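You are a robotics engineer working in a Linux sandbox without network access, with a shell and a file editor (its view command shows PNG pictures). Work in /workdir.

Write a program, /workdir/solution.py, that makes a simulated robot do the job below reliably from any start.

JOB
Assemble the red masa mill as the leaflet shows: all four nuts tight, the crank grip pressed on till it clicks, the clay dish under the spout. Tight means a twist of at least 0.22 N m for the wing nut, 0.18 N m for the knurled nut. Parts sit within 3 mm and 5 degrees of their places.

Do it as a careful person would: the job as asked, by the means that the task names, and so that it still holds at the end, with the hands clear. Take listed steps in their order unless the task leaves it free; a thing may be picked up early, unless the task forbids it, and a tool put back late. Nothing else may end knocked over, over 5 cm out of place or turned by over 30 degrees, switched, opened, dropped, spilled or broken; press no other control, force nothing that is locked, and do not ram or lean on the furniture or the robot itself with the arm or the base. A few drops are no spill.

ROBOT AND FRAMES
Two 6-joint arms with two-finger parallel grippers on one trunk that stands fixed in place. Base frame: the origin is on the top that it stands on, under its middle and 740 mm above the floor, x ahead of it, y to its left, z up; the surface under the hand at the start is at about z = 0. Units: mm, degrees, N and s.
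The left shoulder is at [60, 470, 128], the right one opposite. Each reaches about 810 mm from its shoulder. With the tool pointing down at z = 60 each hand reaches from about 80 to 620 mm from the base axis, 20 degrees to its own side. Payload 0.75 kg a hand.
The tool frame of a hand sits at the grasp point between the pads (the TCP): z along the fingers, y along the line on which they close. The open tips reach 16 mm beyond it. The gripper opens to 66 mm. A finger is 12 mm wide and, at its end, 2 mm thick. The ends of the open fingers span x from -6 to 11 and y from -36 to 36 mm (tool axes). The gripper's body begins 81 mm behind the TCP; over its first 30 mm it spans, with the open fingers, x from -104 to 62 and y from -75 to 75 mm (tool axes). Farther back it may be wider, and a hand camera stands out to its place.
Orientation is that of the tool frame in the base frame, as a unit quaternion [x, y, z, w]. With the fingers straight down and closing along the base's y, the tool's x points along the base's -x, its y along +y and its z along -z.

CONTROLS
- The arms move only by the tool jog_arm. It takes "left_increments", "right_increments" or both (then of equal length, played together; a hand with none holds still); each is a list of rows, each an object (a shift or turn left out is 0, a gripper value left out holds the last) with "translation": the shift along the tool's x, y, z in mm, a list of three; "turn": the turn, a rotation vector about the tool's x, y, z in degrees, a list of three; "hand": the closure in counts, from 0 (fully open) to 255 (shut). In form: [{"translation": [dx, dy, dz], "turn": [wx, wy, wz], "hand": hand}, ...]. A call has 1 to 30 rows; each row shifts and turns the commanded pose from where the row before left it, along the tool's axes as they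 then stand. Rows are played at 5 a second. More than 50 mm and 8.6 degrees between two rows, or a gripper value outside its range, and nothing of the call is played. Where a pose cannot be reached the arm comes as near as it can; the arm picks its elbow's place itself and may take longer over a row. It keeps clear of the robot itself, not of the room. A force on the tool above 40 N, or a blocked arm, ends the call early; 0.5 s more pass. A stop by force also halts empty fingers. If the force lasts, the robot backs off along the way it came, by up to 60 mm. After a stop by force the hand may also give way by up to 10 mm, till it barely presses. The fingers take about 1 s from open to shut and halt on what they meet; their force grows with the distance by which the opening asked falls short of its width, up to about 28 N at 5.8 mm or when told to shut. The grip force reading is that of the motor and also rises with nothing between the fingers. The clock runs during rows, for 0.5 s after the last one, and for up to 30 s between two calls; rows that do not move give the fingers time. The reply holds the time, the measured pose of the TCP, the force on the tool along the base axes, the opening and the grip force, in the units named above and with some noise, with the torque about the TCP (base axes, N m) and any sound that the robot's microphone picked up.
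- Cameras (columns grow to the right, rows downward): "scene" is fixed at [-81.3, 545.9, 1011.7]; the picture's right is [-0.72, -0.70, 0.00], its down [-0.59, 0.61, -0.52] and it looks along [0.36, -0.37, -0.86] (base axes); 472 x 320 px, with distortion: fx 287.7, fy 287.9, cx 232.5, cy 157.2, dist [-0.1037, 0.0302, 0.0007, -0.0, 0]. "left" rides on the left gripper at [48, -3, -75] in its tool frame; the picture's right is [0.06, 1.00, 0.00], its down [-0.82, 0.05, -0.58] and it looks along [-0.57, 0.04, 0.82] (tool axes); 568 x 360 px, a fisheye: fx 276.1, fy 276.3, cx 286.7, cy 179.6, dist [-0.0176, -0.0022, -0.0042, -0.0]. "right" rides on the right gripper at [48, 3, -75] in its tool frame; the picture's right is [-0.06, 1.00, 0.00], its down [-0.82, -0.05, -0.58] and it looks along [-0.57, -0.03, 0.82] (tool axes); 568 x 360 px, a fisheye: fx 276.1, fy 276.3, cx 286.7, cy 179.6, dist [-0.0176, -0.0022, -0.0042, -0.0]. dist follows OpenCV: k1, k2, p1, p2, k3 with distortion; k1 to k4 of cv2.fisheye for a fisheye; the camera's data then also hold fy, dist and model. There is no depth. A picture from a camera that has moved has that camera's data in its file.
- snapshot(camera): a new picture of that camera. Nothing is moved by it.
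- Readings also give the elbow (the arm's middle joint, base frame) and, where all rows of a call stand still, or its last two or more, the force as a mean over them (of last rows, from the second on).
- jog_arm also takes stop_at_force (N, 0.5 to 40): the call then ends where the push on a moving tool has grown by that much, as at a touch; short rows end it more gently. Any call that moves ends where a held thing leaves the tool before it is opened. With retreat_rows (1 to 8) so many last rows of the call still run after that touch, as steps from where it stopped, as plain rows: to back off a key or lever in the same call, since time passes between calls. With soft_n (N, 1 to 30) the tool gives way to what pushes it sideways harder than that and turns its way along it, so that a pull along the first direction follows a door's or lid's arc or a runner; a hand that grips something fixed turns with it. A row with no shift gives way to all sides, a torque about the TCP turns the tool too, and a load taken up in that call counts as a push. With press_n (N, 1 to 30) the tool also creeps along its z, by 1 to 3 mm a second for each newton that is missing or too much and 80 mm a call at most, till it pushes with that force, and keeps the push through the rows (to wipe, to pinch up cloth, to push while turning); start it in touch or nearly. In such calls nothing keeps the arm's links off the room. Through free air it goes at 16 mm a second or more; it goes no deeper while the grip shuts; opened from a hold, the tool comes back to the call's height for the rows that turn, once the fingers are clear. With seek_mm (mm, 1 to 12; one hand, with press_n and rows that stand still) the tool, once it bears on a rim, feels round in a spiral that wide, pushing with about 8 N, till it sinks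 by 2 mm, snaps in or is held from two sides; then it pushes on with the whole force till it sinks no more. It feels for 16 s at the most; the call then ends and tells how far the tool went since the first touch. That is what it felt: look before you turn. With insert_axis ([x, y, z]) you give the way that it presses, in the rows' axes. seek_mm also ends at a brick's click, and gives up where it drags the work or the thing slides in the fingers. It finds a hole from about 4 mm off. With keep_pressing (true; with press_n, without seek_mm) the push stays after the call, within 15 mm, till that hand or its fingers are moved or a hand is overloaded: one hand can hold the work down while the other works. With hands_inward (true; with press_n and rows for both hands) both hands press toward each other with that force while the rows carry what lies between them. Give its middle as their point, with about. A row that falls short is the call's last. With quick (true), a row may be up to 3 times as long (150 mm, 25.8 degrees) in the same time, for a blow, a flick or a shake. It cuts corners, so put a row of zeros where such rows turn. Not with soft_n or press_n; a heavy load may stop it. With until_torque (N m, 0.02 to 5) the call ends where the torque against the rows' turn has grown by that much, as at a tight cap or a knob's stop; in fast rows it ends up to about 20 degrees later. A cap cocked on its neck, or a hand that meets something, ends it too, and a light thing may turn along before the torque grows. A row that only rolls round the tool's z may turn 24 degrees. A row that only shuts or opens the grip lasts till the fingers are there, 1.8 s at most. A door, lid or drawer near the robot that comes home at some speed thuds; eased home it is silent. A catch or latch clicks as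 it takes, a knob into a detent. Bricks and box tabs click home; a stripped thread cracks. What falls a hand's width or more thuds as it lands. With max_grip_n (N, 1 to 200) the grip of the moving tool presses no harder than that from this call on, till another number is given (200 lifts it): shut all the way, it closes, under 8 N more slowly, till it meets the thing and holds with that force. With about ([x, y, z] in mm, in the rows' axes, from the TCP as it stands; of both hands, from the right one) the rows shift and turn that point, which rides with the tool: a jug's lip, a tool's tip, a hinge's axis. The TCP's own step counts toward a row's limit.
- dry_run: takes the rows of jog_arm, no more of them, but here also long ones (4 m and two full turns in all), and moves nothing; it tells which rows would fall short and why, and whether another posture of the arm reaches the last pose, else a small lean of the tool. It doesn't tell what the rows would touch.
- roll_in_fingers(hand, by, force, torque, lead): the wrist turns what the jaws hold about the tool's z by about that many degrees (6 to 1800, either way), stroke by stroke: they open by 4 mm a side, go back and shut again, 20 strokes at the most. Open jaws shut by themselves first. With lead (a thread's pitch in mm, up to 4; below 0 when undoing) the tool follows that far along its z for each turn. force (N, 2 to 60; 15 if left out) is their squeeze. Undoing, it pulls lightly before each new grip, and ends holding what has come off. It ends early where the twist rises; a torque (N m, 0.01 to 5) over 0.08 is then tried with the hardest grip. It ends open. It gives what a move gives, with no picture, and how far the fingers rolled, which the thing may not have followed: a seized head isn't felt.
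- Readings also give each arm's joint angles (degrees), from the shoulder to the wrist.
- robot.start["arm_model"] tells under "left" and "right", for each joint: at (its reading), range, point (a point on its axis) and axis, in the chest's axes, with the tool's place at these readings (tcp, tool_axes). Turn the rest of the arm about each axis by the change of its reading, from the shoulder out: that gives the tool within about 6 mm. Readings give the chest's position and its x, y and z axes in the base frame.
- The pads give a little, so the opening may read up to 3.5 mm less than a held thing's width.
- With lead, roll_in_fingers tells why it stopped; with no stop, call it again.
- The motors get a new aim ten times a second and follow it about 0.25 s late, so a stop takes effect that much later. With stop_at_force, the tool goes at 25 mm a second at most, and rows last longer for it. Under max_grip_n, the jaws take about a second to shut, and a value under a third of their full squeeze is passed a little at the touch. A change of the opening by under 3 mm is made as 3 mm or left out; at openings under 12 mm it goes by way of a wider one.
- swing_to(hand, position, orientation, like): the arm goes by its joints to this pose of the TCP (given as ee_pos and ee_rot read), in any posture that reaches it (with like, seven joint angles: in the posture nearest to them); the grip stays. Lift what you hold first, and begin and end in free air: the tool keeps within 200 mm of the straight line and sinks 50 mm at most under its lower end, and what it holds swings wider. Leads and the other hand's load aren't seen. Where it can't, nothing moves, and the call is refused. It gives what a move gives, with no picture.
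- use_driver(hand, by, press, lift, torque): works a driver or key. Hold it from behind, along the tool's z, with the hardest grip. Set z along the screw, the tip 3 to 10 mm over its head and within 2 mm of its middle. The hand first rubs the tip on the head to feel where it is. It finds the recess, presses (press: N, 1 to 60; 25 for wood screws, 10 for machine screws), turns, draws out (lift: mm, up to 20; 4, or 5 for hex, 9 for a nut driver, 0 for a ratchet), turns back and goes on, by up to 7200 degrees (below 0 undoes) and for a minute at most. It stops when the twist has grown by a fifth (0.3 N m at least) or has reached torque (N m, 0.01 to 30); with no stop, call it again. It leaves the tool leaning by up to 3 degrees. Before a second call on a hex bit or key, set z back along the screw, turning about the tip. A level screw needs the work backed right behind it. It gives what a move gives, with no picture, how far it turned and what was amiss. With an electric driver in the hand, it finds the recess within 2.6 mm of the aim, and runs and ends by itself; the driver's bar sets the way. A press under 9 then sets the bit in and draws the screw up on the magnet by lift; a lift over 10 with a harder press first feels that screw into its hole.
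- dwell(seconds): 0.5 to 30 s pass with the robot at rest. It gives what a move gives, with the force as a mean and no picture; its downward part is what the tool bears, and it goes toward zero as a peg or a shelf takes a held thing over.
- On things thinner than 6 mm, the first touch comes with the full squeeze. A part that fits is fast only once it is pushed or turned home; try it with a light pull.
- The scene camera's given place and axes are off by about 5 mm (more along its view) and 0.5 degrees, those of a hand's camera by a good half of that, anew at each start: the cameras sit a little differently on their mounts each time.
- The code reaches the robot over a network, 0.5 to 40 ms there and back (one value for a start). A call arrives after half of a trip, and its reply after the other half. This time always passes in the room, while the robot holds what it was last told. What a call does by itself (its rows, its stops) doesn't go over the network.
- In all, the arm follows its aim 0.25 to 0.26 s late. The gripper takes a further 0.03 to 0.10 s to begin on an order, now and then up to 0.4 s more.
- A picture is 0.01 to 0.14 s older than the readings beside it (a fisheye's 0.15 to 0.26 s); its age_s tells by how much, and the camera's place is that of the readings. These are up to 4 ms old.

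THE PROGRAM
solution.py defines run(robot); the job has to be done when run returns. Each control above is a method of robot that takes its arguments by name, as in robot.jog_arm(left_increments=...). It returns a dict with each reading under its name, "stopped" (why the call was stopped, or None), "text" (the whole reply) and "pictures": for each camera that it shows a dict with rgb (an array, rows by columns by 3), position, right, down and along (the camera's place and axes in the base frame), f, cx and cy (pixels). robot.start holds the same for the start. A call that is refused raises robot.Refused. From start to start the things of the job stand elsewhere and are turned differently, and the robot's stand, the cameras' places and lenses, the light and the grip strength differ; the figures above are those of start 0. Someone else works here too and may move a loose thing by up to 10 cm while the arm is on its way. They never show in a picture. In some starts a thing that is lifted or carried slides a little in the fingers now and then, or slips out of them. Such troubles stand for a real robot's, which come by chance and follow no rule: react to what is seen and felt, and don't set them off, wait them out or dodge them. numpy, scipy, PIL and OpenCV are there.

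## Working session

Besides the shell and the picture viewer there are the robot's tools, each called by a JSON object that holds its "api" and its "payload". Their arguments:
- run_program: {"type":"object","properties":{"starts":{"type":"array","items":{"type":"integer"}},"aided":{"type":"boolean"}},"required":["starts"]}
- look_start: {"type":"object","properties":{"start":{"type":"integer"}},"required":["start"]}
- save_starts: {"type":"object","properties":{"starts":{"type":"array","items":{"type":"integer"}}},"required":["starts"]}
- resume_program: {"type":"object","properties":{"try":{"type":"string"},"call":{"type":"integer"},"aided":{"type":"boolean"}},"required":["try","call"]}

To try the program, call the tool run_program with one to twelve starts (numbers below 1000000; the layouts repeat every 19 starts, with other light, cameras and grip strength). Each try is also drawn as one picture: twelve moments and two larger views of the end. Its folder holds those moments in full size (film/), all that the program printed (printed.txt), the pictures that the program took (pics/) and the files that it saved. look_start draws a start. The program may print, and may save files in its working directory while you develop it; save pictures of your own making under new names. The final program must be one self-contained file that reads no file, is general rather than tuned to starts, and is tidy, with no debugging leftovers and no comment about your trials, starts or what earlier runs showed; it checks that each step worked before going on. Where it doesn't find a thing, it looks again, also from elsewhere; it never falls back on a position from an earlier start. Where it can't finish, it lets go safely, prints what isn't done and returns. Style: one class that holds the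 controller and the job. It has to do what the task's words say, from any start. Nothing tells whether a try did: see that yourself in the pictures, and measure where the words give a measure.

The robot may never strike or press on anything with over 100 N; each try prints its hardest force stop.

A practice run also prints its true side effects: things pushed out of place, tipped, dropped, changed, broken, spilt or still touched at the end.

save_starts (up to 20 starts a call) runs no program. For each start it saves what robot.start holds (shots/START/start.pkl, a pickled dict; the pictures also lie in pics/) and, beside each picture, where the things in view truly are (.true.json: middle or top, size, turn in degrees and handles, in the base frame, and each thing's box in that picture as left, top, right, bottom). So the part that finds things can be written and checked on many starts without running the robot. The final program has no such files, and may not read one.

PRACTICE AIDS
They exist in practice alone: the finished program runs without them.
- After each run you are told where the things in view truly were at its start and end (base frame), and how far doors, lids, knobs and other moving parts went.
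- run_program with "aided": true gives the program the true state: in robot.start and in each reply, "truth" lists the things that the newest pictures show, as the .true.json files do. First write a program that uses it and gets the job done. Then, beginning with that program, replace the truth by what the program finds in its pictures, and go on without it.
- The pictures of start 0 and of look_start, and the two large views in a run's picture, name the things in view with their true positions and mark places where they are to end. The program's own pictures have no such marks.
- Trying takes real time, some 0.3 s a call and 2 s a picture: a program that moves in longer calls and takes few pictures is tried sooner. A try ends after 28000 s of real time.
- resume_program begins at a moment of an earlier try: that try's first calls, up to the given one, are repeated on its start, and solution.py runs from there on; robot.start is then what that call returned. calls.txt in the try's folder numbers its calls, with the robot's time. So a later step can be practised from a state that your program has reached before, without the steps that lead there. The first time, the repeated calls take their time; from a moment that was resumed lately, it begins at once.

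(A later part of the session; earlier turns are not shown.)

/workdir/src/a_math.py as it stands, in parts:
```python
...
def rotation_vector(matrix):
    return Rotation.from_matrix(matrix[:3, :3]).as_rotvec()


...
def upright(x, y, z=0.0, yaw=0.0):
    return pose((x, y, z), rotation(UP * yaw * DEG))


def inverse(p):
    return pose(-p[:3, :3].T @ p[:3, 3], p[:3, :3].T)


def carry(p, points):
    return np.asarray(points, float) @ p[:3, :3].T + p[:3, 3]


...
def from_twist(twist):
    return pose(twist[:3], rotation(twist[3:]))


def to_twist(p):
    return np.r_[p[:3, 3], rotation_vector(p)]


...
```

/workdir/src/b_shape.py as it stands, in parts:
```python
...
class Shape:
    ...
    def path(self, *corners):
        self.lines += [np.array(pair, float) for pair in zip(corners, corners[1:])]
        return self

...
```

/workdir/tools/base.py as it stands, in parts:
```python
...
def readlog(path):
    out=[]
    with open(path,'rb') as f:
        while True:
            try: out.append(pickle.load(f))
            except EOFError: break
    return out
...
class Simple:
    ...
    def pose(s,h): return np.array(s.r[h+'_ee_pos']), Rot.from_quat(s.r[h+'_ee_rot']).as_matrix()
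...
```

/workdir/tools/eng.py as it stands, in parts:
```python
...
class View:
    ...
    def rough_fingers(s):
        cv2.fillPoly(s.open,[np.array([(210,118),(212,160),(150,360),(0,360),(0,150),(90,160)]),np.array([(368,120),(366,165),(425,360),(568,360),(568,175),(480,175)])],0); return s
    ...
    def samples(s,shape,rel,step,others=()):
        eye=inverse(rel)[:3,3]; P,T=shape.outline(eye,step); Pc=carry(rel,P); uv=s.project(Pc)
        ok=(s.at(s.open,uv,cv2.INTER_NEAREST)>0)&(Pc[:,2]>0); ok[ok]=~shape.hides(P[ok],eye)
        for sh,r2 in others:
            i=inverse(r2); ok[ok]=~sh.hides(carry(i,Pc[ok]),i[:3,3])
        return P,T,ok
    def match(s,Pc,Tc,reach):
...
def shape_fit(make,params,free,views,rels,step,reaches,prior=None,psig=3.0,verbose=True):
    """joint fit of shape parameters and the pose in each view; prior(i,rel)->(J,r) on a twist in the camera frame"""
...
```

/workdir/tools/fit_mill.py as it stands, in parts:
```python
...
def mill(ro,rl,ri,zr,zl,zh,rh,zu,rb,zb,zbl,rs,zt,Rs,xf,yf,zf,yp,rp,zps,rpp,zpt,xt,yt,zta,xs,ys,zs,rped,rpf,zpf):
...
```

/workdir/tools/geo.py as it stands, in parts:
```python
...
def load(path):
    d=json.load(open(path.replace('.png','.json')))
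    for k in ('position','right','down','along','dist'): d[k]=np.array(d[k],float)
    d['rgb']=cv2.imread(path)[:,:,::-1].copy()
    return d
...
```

View /workdir/start0/pics/000_scene.png

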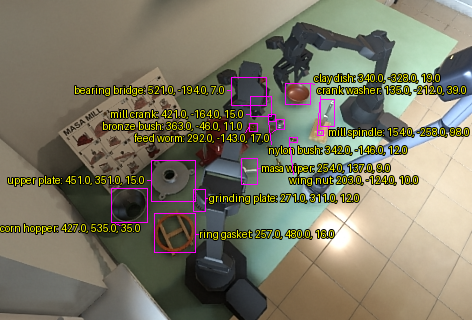

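```bash
cd /workdir && ls runs/003_start0 runs/003_start0/pics; ls v | head -50; cat tools/crop.py tools/mont.py; ls shots/0 shots/0/pics
```

```text
runs/003_start0:
calls.txt
film
film.png
pics
printed.txt
solution.py

runs/003_start0/pics:
000_left.json
000_left.png
000_right.json
000_right.png
000_scene.json
000_scene.png
003_left.json
003_left.png
006_left.json
006_left.png
008_left.json
008_left.png
010_left.json
010_left.png
012_left.json
012_left.png
014_left.json
014_left.png
017_left.json
017_left.png
019_left.json
019_left.png
021_left.json
021_left.png
023_left.json
023_left.png
025_left.json
025_left.png
028_left.json
028_left.png
030_left.json
030_left.png
a.png
a1.png
a2.png
b.png
c.png
mill.pkl
import sys, cv2, numpy as np
# crop.py dst cols size gain  file:x:y:half ...   (square crops with pixel ticks)
dst=sys.argv[1]; cols=int(sys.argv[2]); size=int(sys.argv[3]); gain=float(sys.argv[4]); out=[]
for a in sys.argv[5:]:
    f,x,y,h=a.split(':'); x,y,h=int(x),int(y),int(h); im=cv2.imread(f); s=size/(2*h)
    M=np.array([[s,0,-(x-h)*s],[0,s,-(y-h)*s]]); im=cv2.warpAffine(im,M,(size,size),flags=cv2.INTER_CUBIC)
    im=(255*(im/255.)**(1/gain)).astype(np.uint8)
    st=10 if h<=60 else 20 if h<130 else 50
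    for u in range((x-h)//st*st+st,x+h,st): cv2.line(im,(int((u-x+h)*s),0),(int((u-x+h)*s),6),(0,255,255)); cv2.putText(im,str(u),(int((u-x+h)*s)-12,18),0,0.35,(0,255,255))
    for v in range((y-h)//st*st+st,y+h,st): cv2.line(im,(0,int((v-y+h)*s)),(6,int((v-y+h)*s)),(0,255,255)); cv2.putText(im,str(v),(8,int((v-y+h)*s)+4),0,0.35,(0,255,255))
    cv2.putText(im,f.split('/')[-1][:-4],(size-90,size-6),0,0.45,(255,255,0)); out.append(im)
while len(out)%cols: out.append(out[0]*0)
cv2.imwrite(dst,np.vstack([np.hstack(out[i:i+cols]) for i in range(0,len(out),cols)]))
import sys, cv2, numpy as np
# usage: mont.py dst cols scale files...
dst=sys.argv[1]; cols=int(sys.argv[2]); s=float(sys.argv[3]); fs=sys.argv[4:]
ims=[]
for f in fs:
    im=cv2.imread(f); im=cv2.resize(im,None,fx=s,fy=s,interpolation=cv2.INTER_CUBIC if s>1 else cv2.INTER_AREA)
    cv2.putText(im,'/'.join(f.split('/')[-3:]).replace('pics/','').replace('.png',''),(4,14),0,0.5,(0,255,255),1)
    ims.append(im)
h=max(i.shape[0] for i in ims); w=max(i.shape[1] for i in ims)
rows=(len(ims)+cols-1)//cols
out=np.zeros((rows*h,cols*w,3),np.uint8)
for k,i in enumerate(ims): out[(k//cols)*h:(k//cols)*h+i.shape[0],(k%cols)*w:(k%cols)*w+i.shape[1]]=i
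cv2.imwrite(dst,out)
shots/0:
pics
start.pkl

shots/0/pics:
000_left.json
000_left.png
000_left.true.json
000_right.json
000_right.png
000_right.true.json
000_scene.json
000_scene.png
000_scene.true.json
```

```bash
cd /workdir && python tools/mont.py v/a.png 2 1.6 runs/003_start0/pics/{019,021,023,028}_left.png && python tools/mont.py v/b.png 3 1.0 runs/005_start4/pics/{008_right,017_right,022_right,028_right,035_right,044_right,051_right,056_right,062_right,070_left,074_left,079_left}.png && python tools/mont.py v/c.png 3 1.0 runs/005_start4/pics/{085,088,092,095,100,102,104,108,112,115,119,125}_left.png
```

```text
(no output)
```

View /workdir/v/a.png

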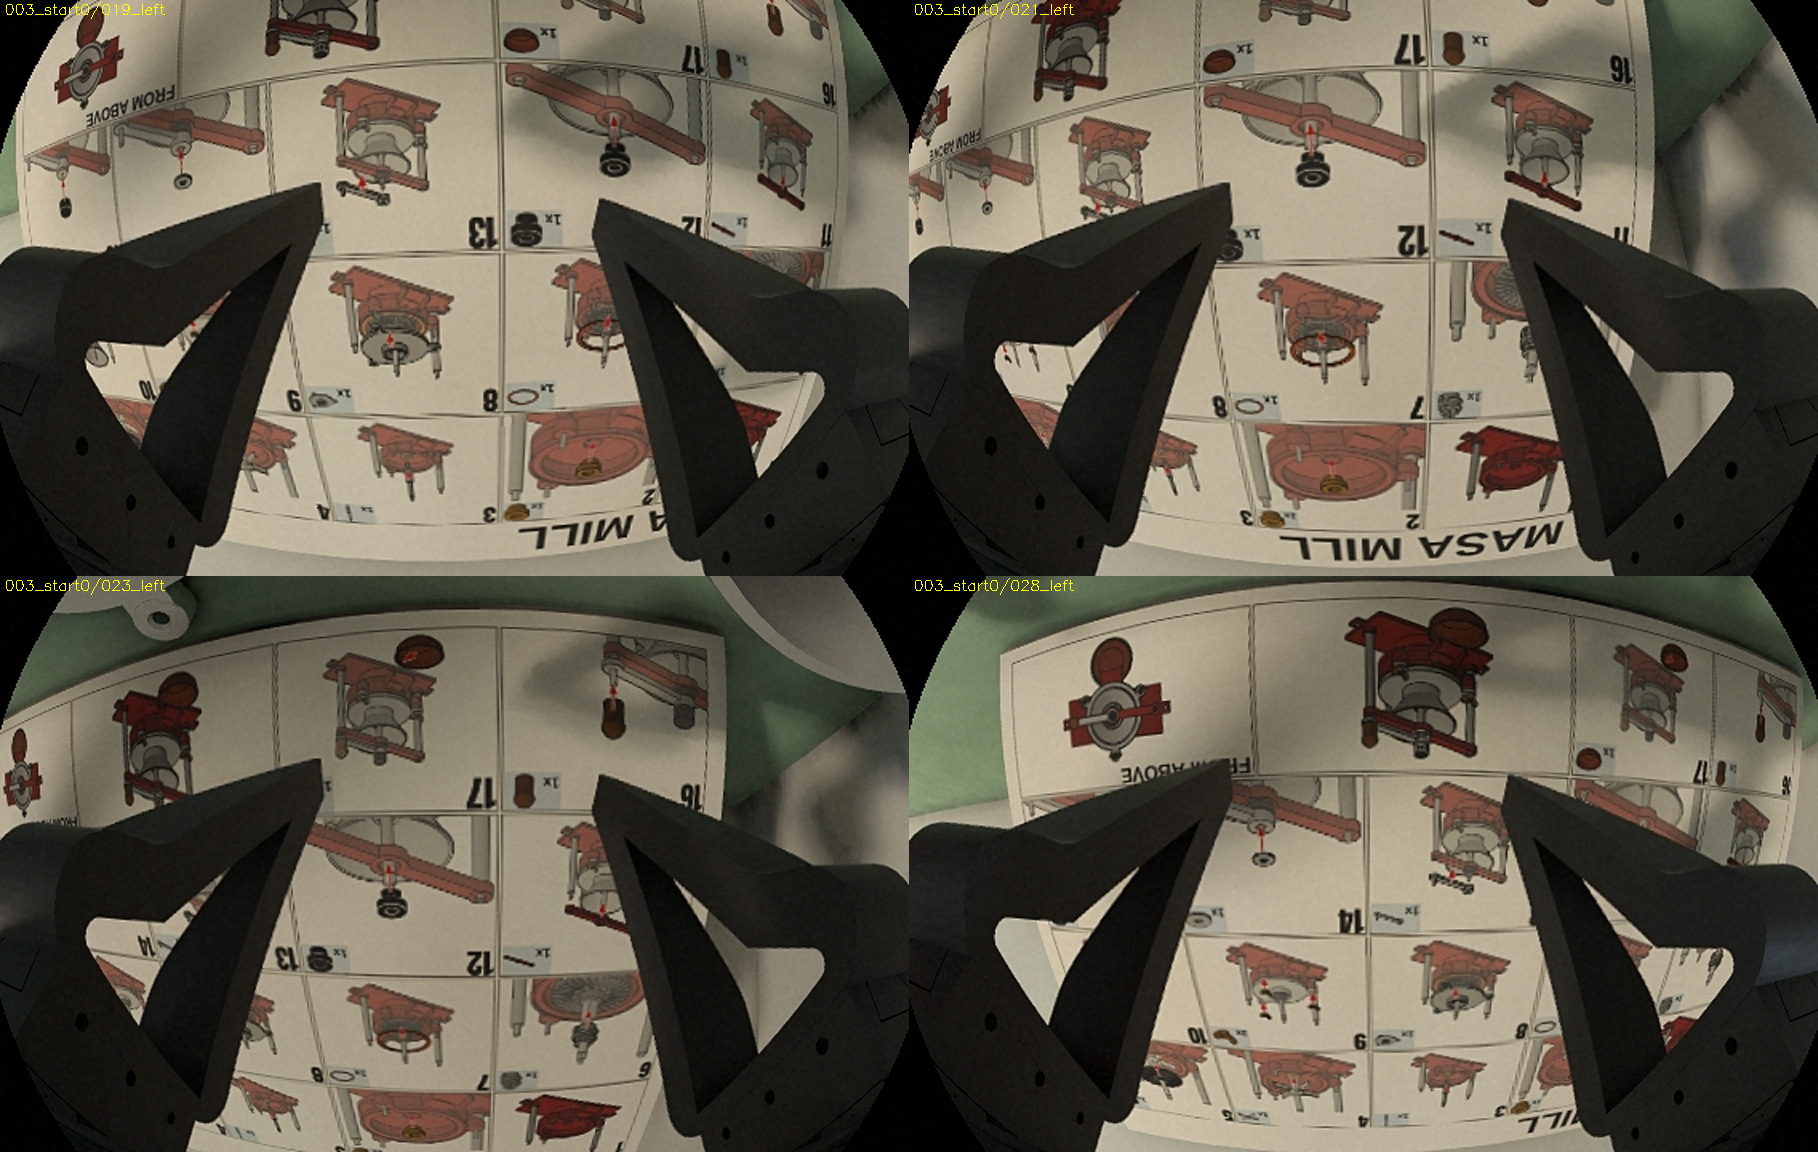

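View /workdir/v/b.png

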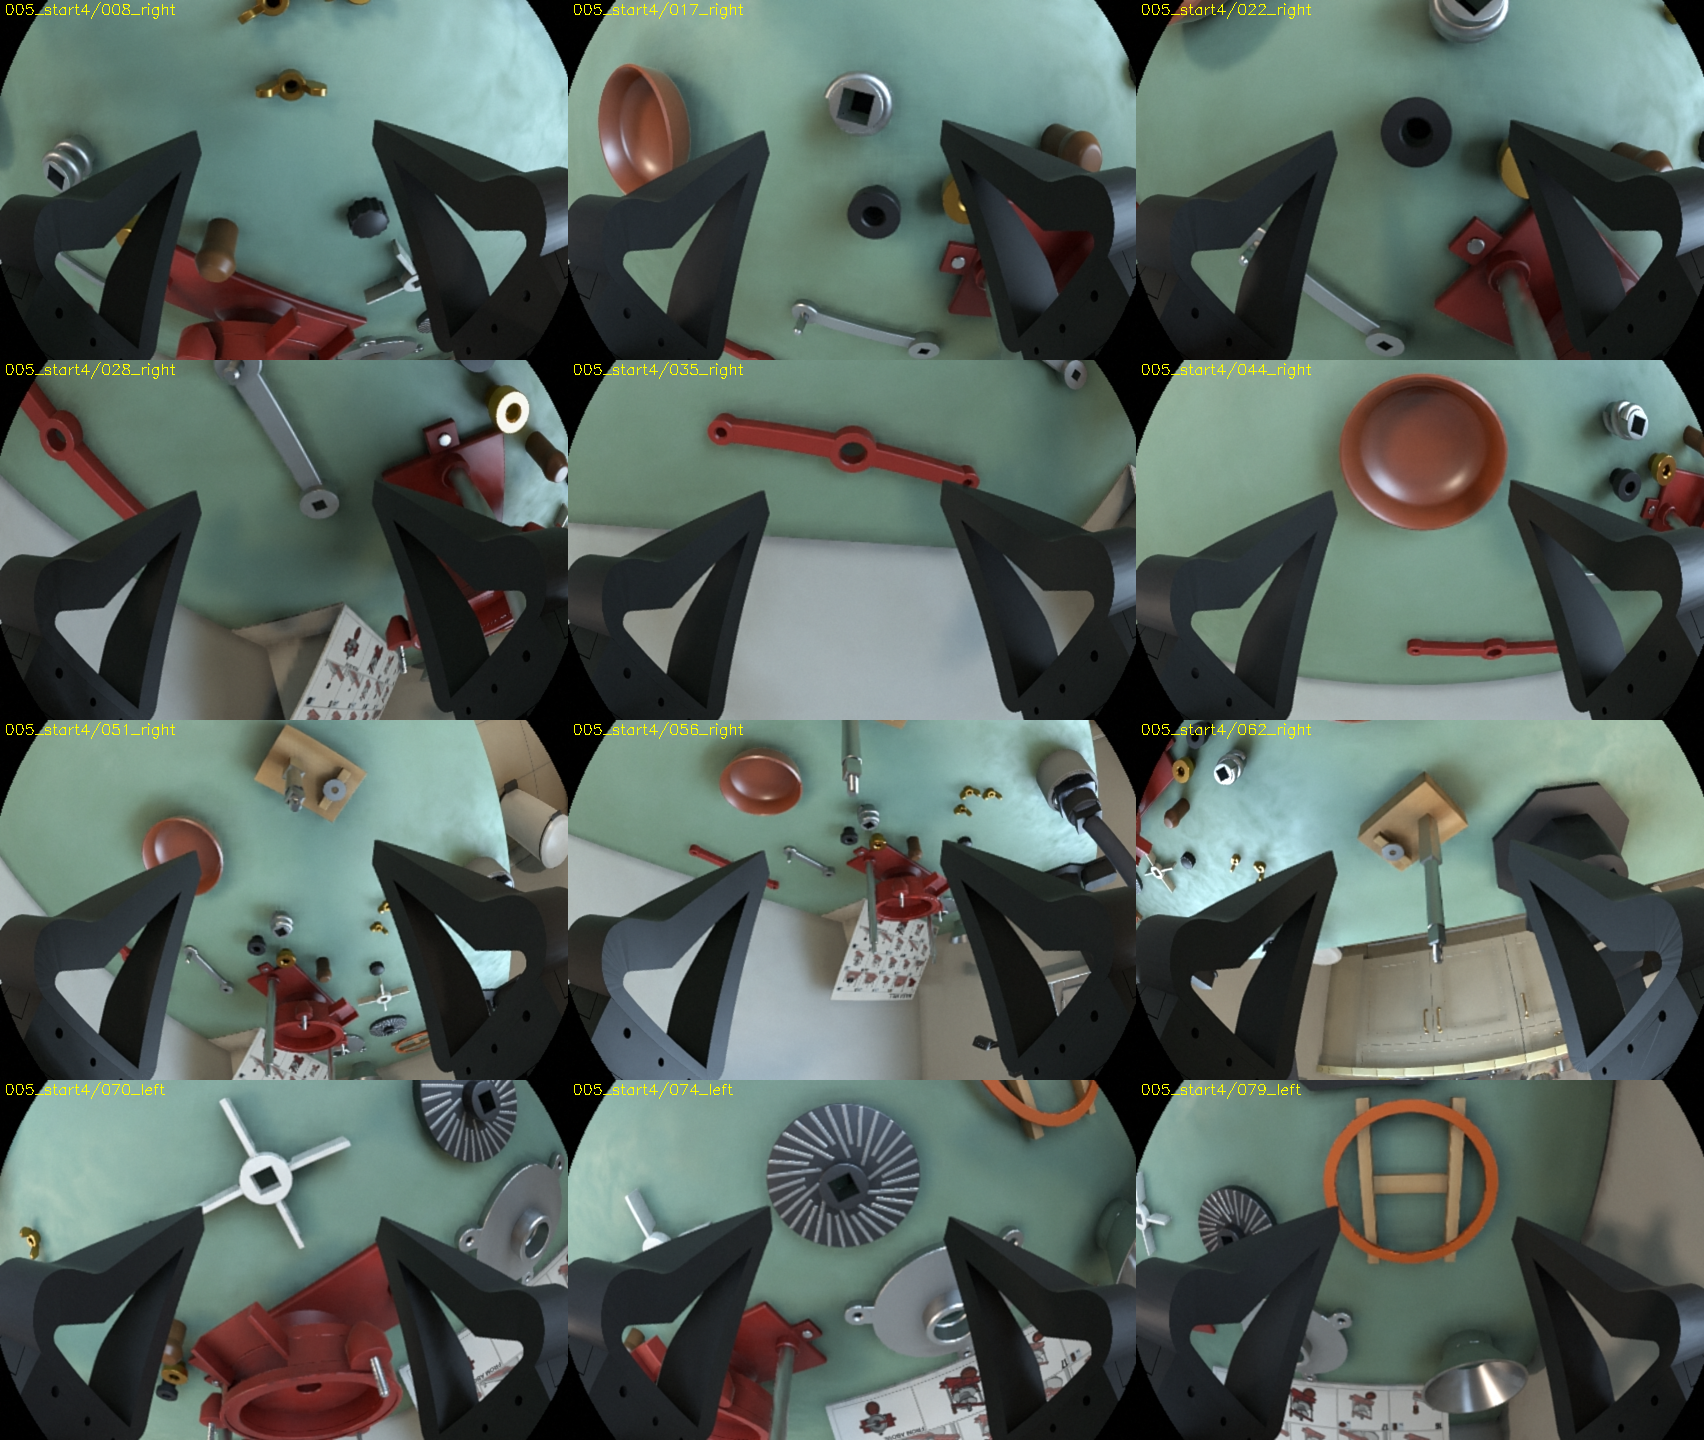

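View /workdir/v/c.png

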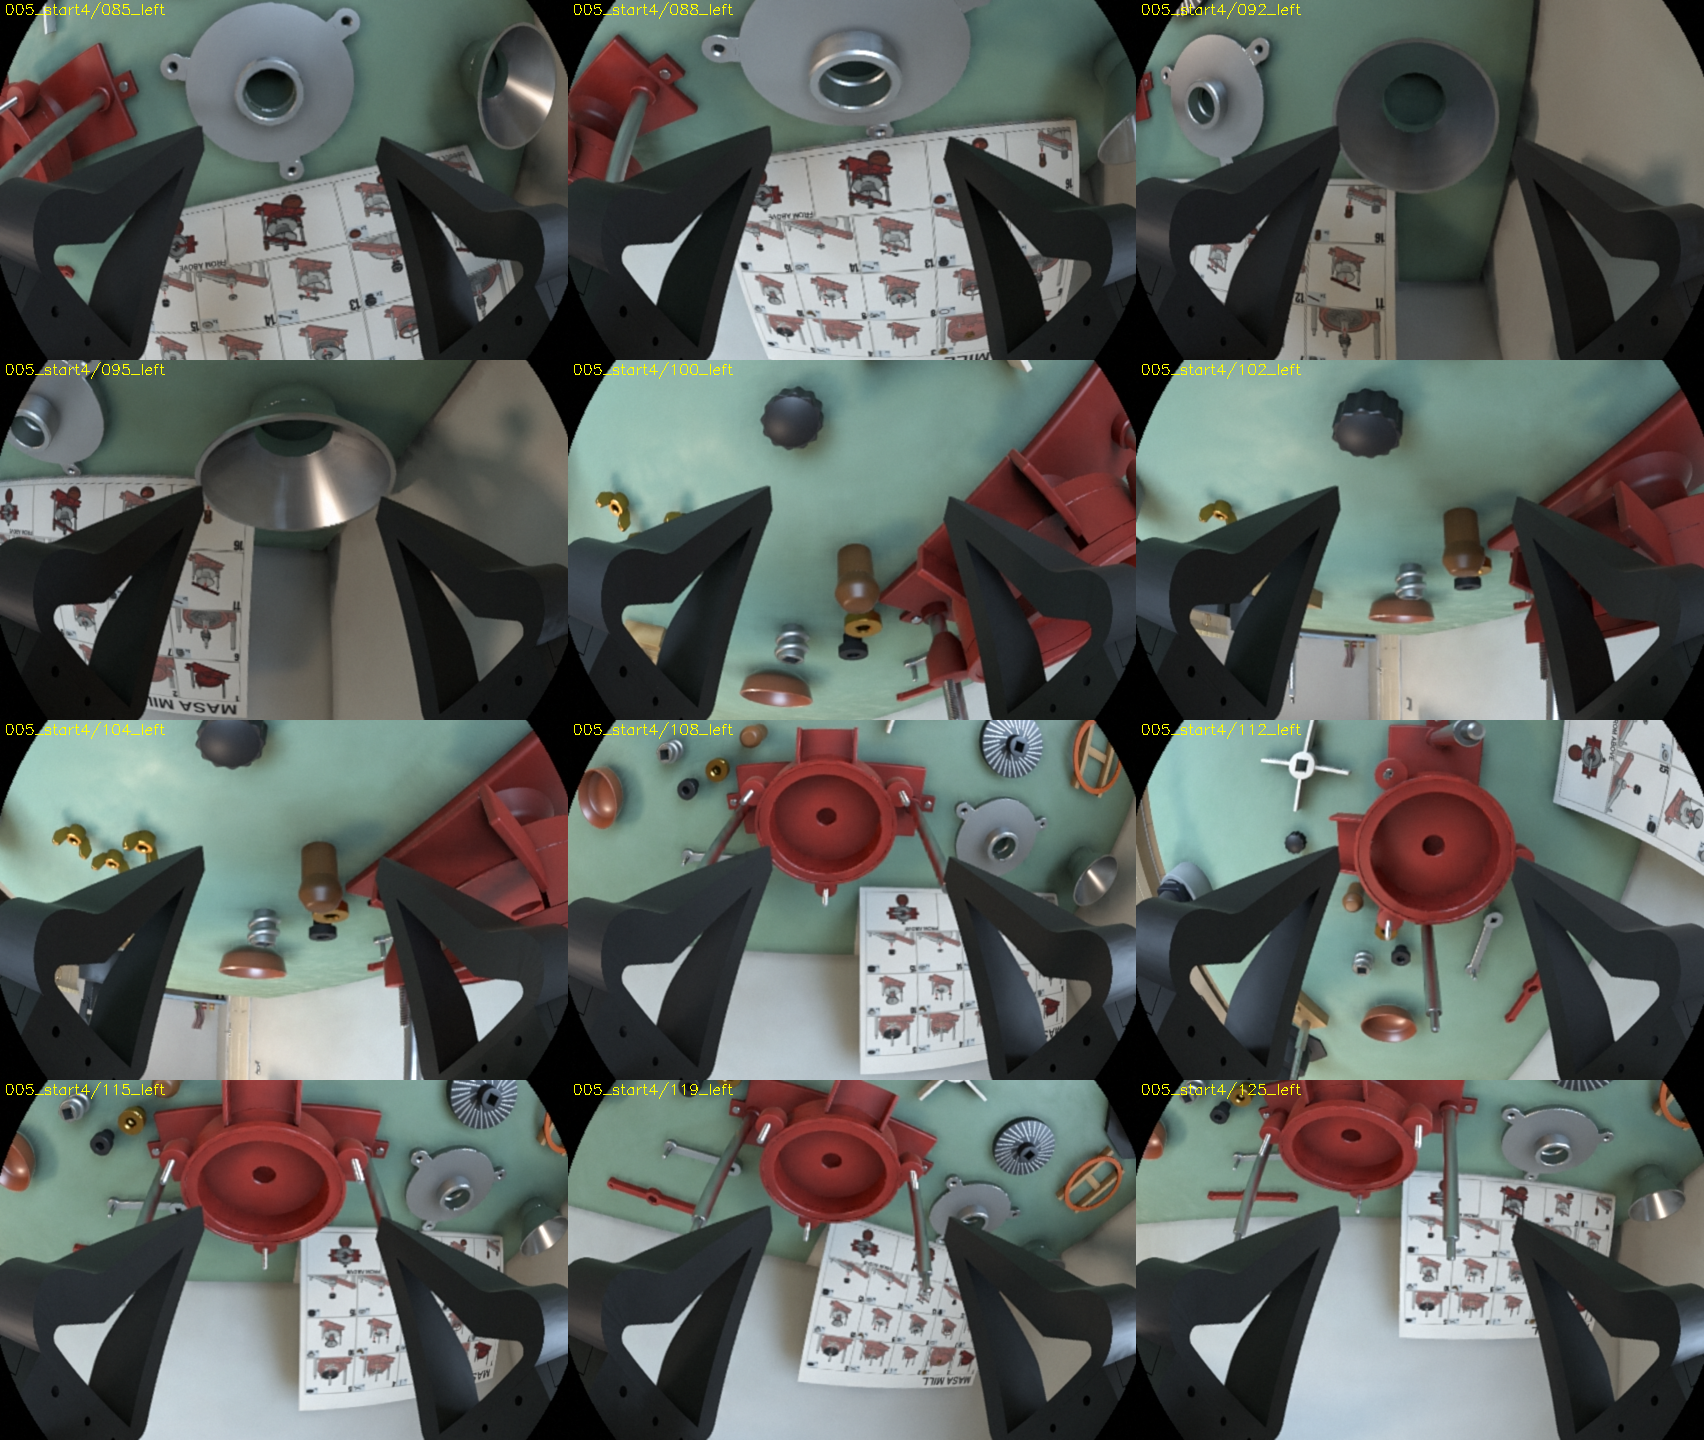

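```bash
cd /workdir && cat > tools/an6.py <<'EOF'
exec(open('/workdir/tools/fit_mill.py').read().split("if __name__")[0])
sys_path=__import__('sys').path; sys_path.insert(0,'/workdir/tools')
from base import readlog
import sys
run=sys.argv[1]
L=readlog(f'/workdir/runs/{run}/log.pkl')
print(L[0][2].keys()); 
for n,kw,r,dt in L:
    if n=='snapshot':
        print(r.keys()); print({k:(v if k!='rgb' else 0) for k,v in r['pictures'][kw['camera']].items()}); break
print(L[0][2]['arm_model']['left'])
print(L[3][2]['text'])
EOF
python tools/an6.py 006_start4; cat runs/006_start4/printed.txt | head -30
```

```text
dict_keys(['stopped', 'text', 'time_s', 'left_ee_pos', 'left_ee_rot', 'left_force', 'left_wrist_torque', 'left_width', 'left_grasp_force', 'left_joint angles', 'left_elbow', 'right_ee_pos', 'right_ee_rot', 'right_force', 'right_wrist_torque', 'right_width', 'right_grasp_force', 'right_joint angles', 'right_elbow', 'chest position', 'chest axes', 'head pan, tilt', 'truth', 'pictures', 'arm_model'])
dict_keys(['stopped', 'text', 'taken', 'truth', 'pictures'])
{'position': array([326.4, 216. , 349.2]), 'right': array([ 0.8,  0.6, -0.1]), 'down': array([ 0.52, -0.59,  0.62]), 'along': array([ 0.31, -0.55, -0.78]), 'f': 276.1, 'cx': 286.7, 'cy': 179.6, 'fy': 276.3, 'dist': array([-0.02, -0.  , -0.  , -0.  ]), 'model': 'fisheye', 'age_s': 0.23, 'rgb': 0}
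{'at': [50.07, 9.5, 0.0, 62.84, 0.04, 108.26, 49.99], 'range': [[-175.0, 175.0], [-104.0, 70.0], [0.0, 0.0], [2.0, 178.0], [-175.0, 175.0], [-105.0, 126.0], [-175.0, 175.0]], 'point': [[60.0, 470.0, -48.0], [60.0, 470.0, 0.0], [60.0, 470.0, 0.0], [129.5, 387.0, 286.1], [251.8, 240.8, 346.7], [313.0, 167.8, 377.1], [312.2, 168.6, 272.3]], 'axis': [[0.0, 0.0, -1.0], [0.7668, 0.6419, 0.0], [0.0, 0.0, 0.0], [0.7668, 0.6419, 0.0], [-0.6116, 0.7307, -0.3033], [0.7669, 0.6417, -0.0006], [0.0072, -0.0077, 0.9999]], 'slides': [False, False, False, False, False, False, False], 'tcp': [311.6, 169.3, 177.3], 'tool_axes': [[-1.0, 0.0008, 0.0064], [0.0008, 1.0, 0.0077], [-0.0064, 0.0077, -1.0]]}
taken
0 66.1
60 50.0
120 35.0
180 18.9
220 10.1
255 0.0
0 65.8
```

```bash
cd /workdir && cat > tools/an6.py <<'EOF'
exec(open('/workdir/tools/fit_mill.py').read().split("if __name__")[0])
import sys; sys.path.insert(0,'/workdir/tools')
from base import readlog, Kin, J
run=sys.argv[1]
L=readlog(f'/workdir/runs/{run}/log.pkl'); start=L[0][2]
par=pickle.load(open('/workdir/v/mill.pkl','rb'))[1]; sh=mill(**par)
last=start; D=[]; hist={h:[np.array(start[h+'_joint angles'])[J]] for h in ('left','right')}
for n,kw,r,dt in L[1:]:
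    if n=='snapshot':
        h=kw['camera']; D.append(dict(h=h,pic=r['pictures'][h],q=np.array(last[h+'_joint angles'])[J],hist=np.array(hist[h]),force=np.r_[last[h+'_force'],last[h+'_wrist_torque']],w=last[h+'_width']))
    else:
        last=r
        for h in hist: hist[h].append(np.array(r[h+'_joint angles'])[J])
# rough mill place from red pixels
def score(v,rel,reach=3):
    P,T,ok=v.samples(sh,rel,3); uv,n,d,w,G=v.match(carry(rel,P[ok]),T[ok]@rel[:3,:3].T,reach); return (w*(abs(d)<0.8)).sum()/max(ok.sum(),1),ok.sum()
def rough(v):
    im=v.image; red=(im[...,0]>1.5*im[...,1]+3)&(im[...,0]>1.4*im[...,2])&(v.open>0)
    red=cv2.morphologyEx(red.astype(np.uint8),cv2.MORPH_CLOSE,np.ones((5,5))); n,lab,st,c=cv2.connectedComponentsWithStats(red); k=1+st[1:,4].argmax(); return (lab==k)
M=upright(*map(float,sys.argv[2:4]),0,0); rng=np.random.default_rng(0); corr={'left':np.eye(4),'right':np.eye(4)}
for d in D:
    v=View(d['pic']).rough_fingers(); best=None
    for t in range(25):
        c=corr[d['h']]; cam=pose(v.cam[:3,3]+c[:3,3],c[:3,:3]@v.cam[:3,:3])
        if t: cam=cam@from_twist(np.r_[0,0,0,rng.normal(0,2,3)*DEG])
        rel0=inverse(cam)@M
        try: _,(rel,)=shape_fit(mill,par,[],[v],[rel0],3,[16,12,12,8,8,6,4,3,3],prior=lambda i,r:(np.diag([.05]*3+[5]*3),np.diag([.05]*3+[5]*3)@to_twist(rel0@inverse(r))),verbose=False)
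        except Exception as e: continue
        s,n=score(v,rel)
        if best is None or s>best[0]: best=(s,n,rel)
        if s>0.5: break
    d['s'],d['n'],d['rel']=best; cam=M@inverse(d['rel']); 
    c=pose(cam[:3,3]-v.cam[:3,3],(cam@inverse(v.cam))[:3,:3])
    if d['s']>0.45: corr[d['h']]=c
    P,T,ok=v.samples(sh,d['rel'],3); Pc=carry(d['rel'],P[ok]); uv,n,dd,w,G=v.match(Pc,T[ok]@d['rel'][:3,:3].T,3); Jm=np.c_[G,np.cross(Pc,G)]; w=w/(1+(dd/.75)**2)**2
    d['H']=Jm.T@(Jm*w[:,None]); d['cam']=v.cam
    print(d['h'][0],t,'%.2f'%d['s'],d['n'],c[:3,3].round(1),(rotation_vector(c)/DEG).round(1),end=' | ' if len(sys.argv)>4 else '\n')
start=dict(start); start.pop('pictures')
pickle.dump((start,D),open(f'/workdir/v/{run}.pkl','wb'))
EOF
time python tools/an6.py 006_start4 391 94
```

```text
l 3 0.69 897 [-5.8 -0.4 -7. ] [ 3.5 -2.4  0.2]
l 17 0.73 825 [-4.2  1.2 -6.3] [ 3.9 -0.4 -0.6]
l 0 0.68 770 [-4.7  0.4 -6.4] [ 4.1 -0.8 -0.4]
l 6 0.72 831 [ 1.1  3.5 -6.1] [ 1.3 -3.5 -1.4]
l 0 0.68 655 [-1.3  0.5 -7.3] [ 2.5 -2.8 -0.6]
l 24 0.28 409 [  4.7  11.3 -12.5] [ 2.5 -1.5 -3.7]
l 3 0.73 421 [-7.7 -0.7 -8.6] [ 2.9 -1.8  1.2]
l 2 0.67 934 [-2.7 -0.7 -9.5] [ 2.5 -2.9  0.2]
l 0 0.63 890 [-3.8 -0.7 -5.4] [ 3.6 -1.5  0.4]
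l 7 0.66 757 [-2.8  0.7 -8.1] [ 2.8 -2.9 -0.9]
l 0 0.67 941 [-4.9  0.4 -5.2] [ 3.7 -1.1  0.6]
l 0 0.78 477 [ -7.1   2.3 -10.7] [ 3.2 -1.8  0. ]
l 8 0.75 790 [-1.1  0.6 -8.1] [ 2.5 -2.9 -1.2]
l 0 0.74 791 [-1.   0.6 -8.1] [ 2.5 -2.8 -1.2]
l 0 0.73 539 [-2.2  1.1 -8. ] [ 3.1 -2.4 -0.8]
l 0 0.67 620 [-3.5  1.1 -5.6] [ 3.6 -1.7 -0.7]
l 7 0.71 805 [-0.9  0.2 -6.6] [ 1.7 -3.6 -0.7]
l 4 0.75 501 [-5.3  0.4 -5.7] [ 2.8 -2.4  0.5]
l 5 0.51 651 [-6.6  0.1 -9.1] [ 2.2 -3.3 -0.2]
l 0 0.71 514 [-2.6  0.8 -7.9] [ 2.6 -2.9 -0.9]
l 0 0.72 514 [-2.6  0.8 -7.9] [ 2.6 -2.9 -0.9]
l 2 0.64 723 [-3.9  2.  -5.9] [ 3.6 -1.1 -0.6]
l 0 0.67 656 [-5.2  0.4 -5.7] [ 3.7 -1.4  0.2]
l 2 0.69 742 [-2.  -0.8 -9.1] [ 2.2 -3.3 -0.4]
l 0 0.74 548 [-1.   0.2 -6.8] [ 1.9 -3.4 -0.9]
l 14 0.76 489 [-4.3  2.3 -6.7] [ 3.  -2.5 -0.3]
l 0 0.75 462 [-4.5  1.3 -8.4] [ 3.1 -2.5 -1. ]
l 0 0.74 463 [-4.6  1.1 -8.4] [ 3.1 -2.6 -1. ]
l 6 0.57 627 [-6.7 -2.6 -8.3] [ 4.5 -0.6  0.9]
l 2 0.76 492 [-7.1 -0.4 -8.4] [ 2.8 -2.5  0.7]
l 0 0.74 370 [-5.3  0.8 -8. ] [ 2.9 -2.7 -0.4]
l 0 0.77 367 [-5.2  1.1 -7.1] [ 2.8 -2.7 -0.4]
l 0 0.75 368 [-4.5  1.  -7.9] [ 2.9 -2.6 -0.5]
l 0 0.77 364 [-4.7  1.6 -7.7] [ 2.9 -2.6 -0.4]
l 0 0.77 368 [-5.   0.9 -7.9] [ 2.9 -2.7 -0.4]
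l 0 0.75 368 [-5.1  0.6 -7.8] [ 2.9 -2.6 -0.4]
l 0 0.74 368 [-5.2  0.6 -7.8] [ 2.9 -2.7 -0.3]
l 0 0.74 368 [-5.2  0.8 -7.9] [ 2.9 -2.7 -0.4]
l 0 0.73 368 [-5.2  0.7 -7.8] [ 2.9 -2.6 -0.4]
l 0 0.74 368 [-5.2  0.6 -7.8] [ 2.9 -2.6 -0.4]
l 0 0.77 368 [-5.2  0.6 -7.9] [ 2.9 -2.6 -0.4]
r 8 0.65 788 [-4.8  5.1 -4.3] [-0.8 -0.4  0.7]
r 0 0.68 659 [-4.2  5.  -2.1] [-0.2 -0.6 -0.1]
r 0 0.74 688 [-3.6  4.9 -2.2] [ 0.3 -0.8 -0.2]
r 0 0.70 742 [-3.7  4.9 -2.8] [ 0.3 -0.9 -0.3]
r 0 0.60 859 [-5.2  7.3 -2.3] [-0.2 -0.6  0.4]
r 0 0.67 812 [-4.3  4.8 -3.2] [-0.8 -0.2  0.4]
r 0 0.65 813 [-4.1  4.7 -3.1] [-0.8 -0.2  0.4]
r 9 0.63 956 [-2.7  3.6 -3.9] [ 0.5 -0.9  0.1]
r 0 0.67 873 [-3.5  3.9 -2.4] [ 0.2 -0.6 -0.3]
r 0 0.65 788 [-2.6  5.4 -1.6] [ 0.3 -0.8  0.7]
r 5 0.55 815 [ 1.7  8.9 -2.7] [-1.6  0.8  1. ]
r 3 0.57 959 [-0.6  2.4 -0.3] [ 0.2 -0.4  0.9]
r 0 0.68 749 [-2.4  4.1 -2.2] [ 0.5 -0.7  0.5]
r 0 0.69 746 [-2.6  4.7 -2. ] [ 0.4 -0.8  0.4]
r 0 0.67 738 [-3.5  4.7 -3.9] [-0.2 -0.7  0.5]
r 0 0.69 828 [-3.   4.5 -1.7] [ 0.3 -0.7  0.3]
r 0 0.64 907 [-2.3  4.1 -2.3] [ 0.4 -0.8  0.6]
r 0 0.68 775 [-2.9  4.6 -3.9] [ 0.2 -0.6 -0.1]
r 3 0.62 877 [-3.4  4.3 -4.2] [-0.7 -0.1  0.7]
r 3 0.63 838 [-3.8  4.4 -3.5] [ 0.4 -1.   0.2]
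r 0 0.66 843 [-3.3  5.4 -2.5] [ 0.1 -0.8  0.2]
real	0m15.055s
user	0m14.981s
sys	0m0.256s
```

```bash
cd /workdir && python - <<'EOF'
import re
s=open('tools/an6.py').read()
s=s.replace("for t in range(25):","for t in range(60):").replace("rng.normal(0,2,3)*DEG","rng.normal(0,2 if t<15 else 4,3)*DEG")
open('tools/an6.py','w').write(s)
EOF
(python tools/an6.py 006_start15 385 110 > v/o15.txt & python tools/an6.py 006_start8 385 110 > v/o8.txt; wait); for f in v/o15.txt v/o8.txt; do awk 'NR%4==1' $f; echo; done
```

```text
l 9 0.61 918 [-15.7   8.7  -0.6] [-0.5 -1.7  2.8]
l 17 0.54 725 [-23.   17.   -4.7] [-4.6 -2.6  1.7]
l 2 0.72 919 [-19.2  20.7  -0.8] [-1.2 -1.5  3.2]
l 15 0.75 837 [-17.1   9.4   2.1] [-3.  -0.7  1.9]
l 6 0.74 801 [-16.3   9.6   0.3] [-3.5 -1.6  1.3]
l 0 0.68 574 [-17.8   9.5  -0.6] [-2.9 -1.5  2. ]
l 6 0.71 718 [-18.3  10.5   0.4] [-3.9 -1.2  0.8]
l 0 0.70 529 [-19.9  15.3   4.9] [-2.2 -2.   4. ]
l 0 0.74 360 [-19.1  11.4  -1.4] [-2.4 -1.8  2.5]
l 0 0.71 346 [-20.   12.1  -2.1] [-2.4 -1.7  2.5]
l 0 0.74 351 [-19.9  11.6  -1.9] [-2.3 -1.7  2.5]
r 0 0.70 740 [-1.4 17.1 -0.9] [-0.   0.4  1.8]
r 6 0.69 955 [-2.8 18.6 -0.9] [-0.4  0.1  1.6]
r 13 0.60 950 [-3.1 17.9 -2.2] [-0.5 -0.3  2. ]
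r 0 0.57 834 [-2.7 17.6  2.7] [-0.9  0.3  2.2]
r 9 0.51 871 [-2.8 18.1 -2.1] [-0.6 -0.2  2.4]

l 40 0.57 834 [-6.5  7.2 -6. ] [ 2.7 -3.8 -1.4]
l 0 0.53 633 [-14.6   9.3  -9.2] [ 1.3 -5.7 -2.5]
l 0 0.66 869 [-14.3   4.9  -3.2] [ 2.1 -4.5 -0.3]
l 1 0.67 802 [-10.9  11.1  -7.7] [ 0.6 -4.8 -2.7]
l 7 0.74 841 [-13.3  12.5  -8.4] [-0.  -4.3 -2.8]
l 0 0.66 530 [-12.3  10.9  -9.2] [ 0.9 -5.  -2.3]
l 0 0.58 618 [-14.9  11.   -8.9] [ 0.3 -5.3 -2.8]
l 8 0.70 551 [-16.7   3.1  -2.2] [ 1.6 -4.6  1.6]
l 0 0.73 359 [-10.5  10.1  -8.9] [ 1.3 -4.9 -1.6]
l 0 0.69 348 [-12.3  10.6  -8.9] [ 1.2 -4.9 -1.6]
l 0 0.72 349 [-12.1  10.2  -8.8] [ 1.3 -4.9 -1.6]
r 0 0.63 755 [-4.4 15.5 -4.7] [-0.9  0.4  0.9]
r 8 0.61 946 [-1.4 14.3 -5.3] [-0.7  0.6  0.8]
r 35 0.61 946 [-2.4 16.  -4.5] [-1.   0.6  0.6]
r 5 0.61 833 [-2.1 16.3 -4.1] [-1.2  0.5  0.8]
r 1 0.61 836 [-4.8 18.7 -4.8] [-1.1  0.5  0.3]
```

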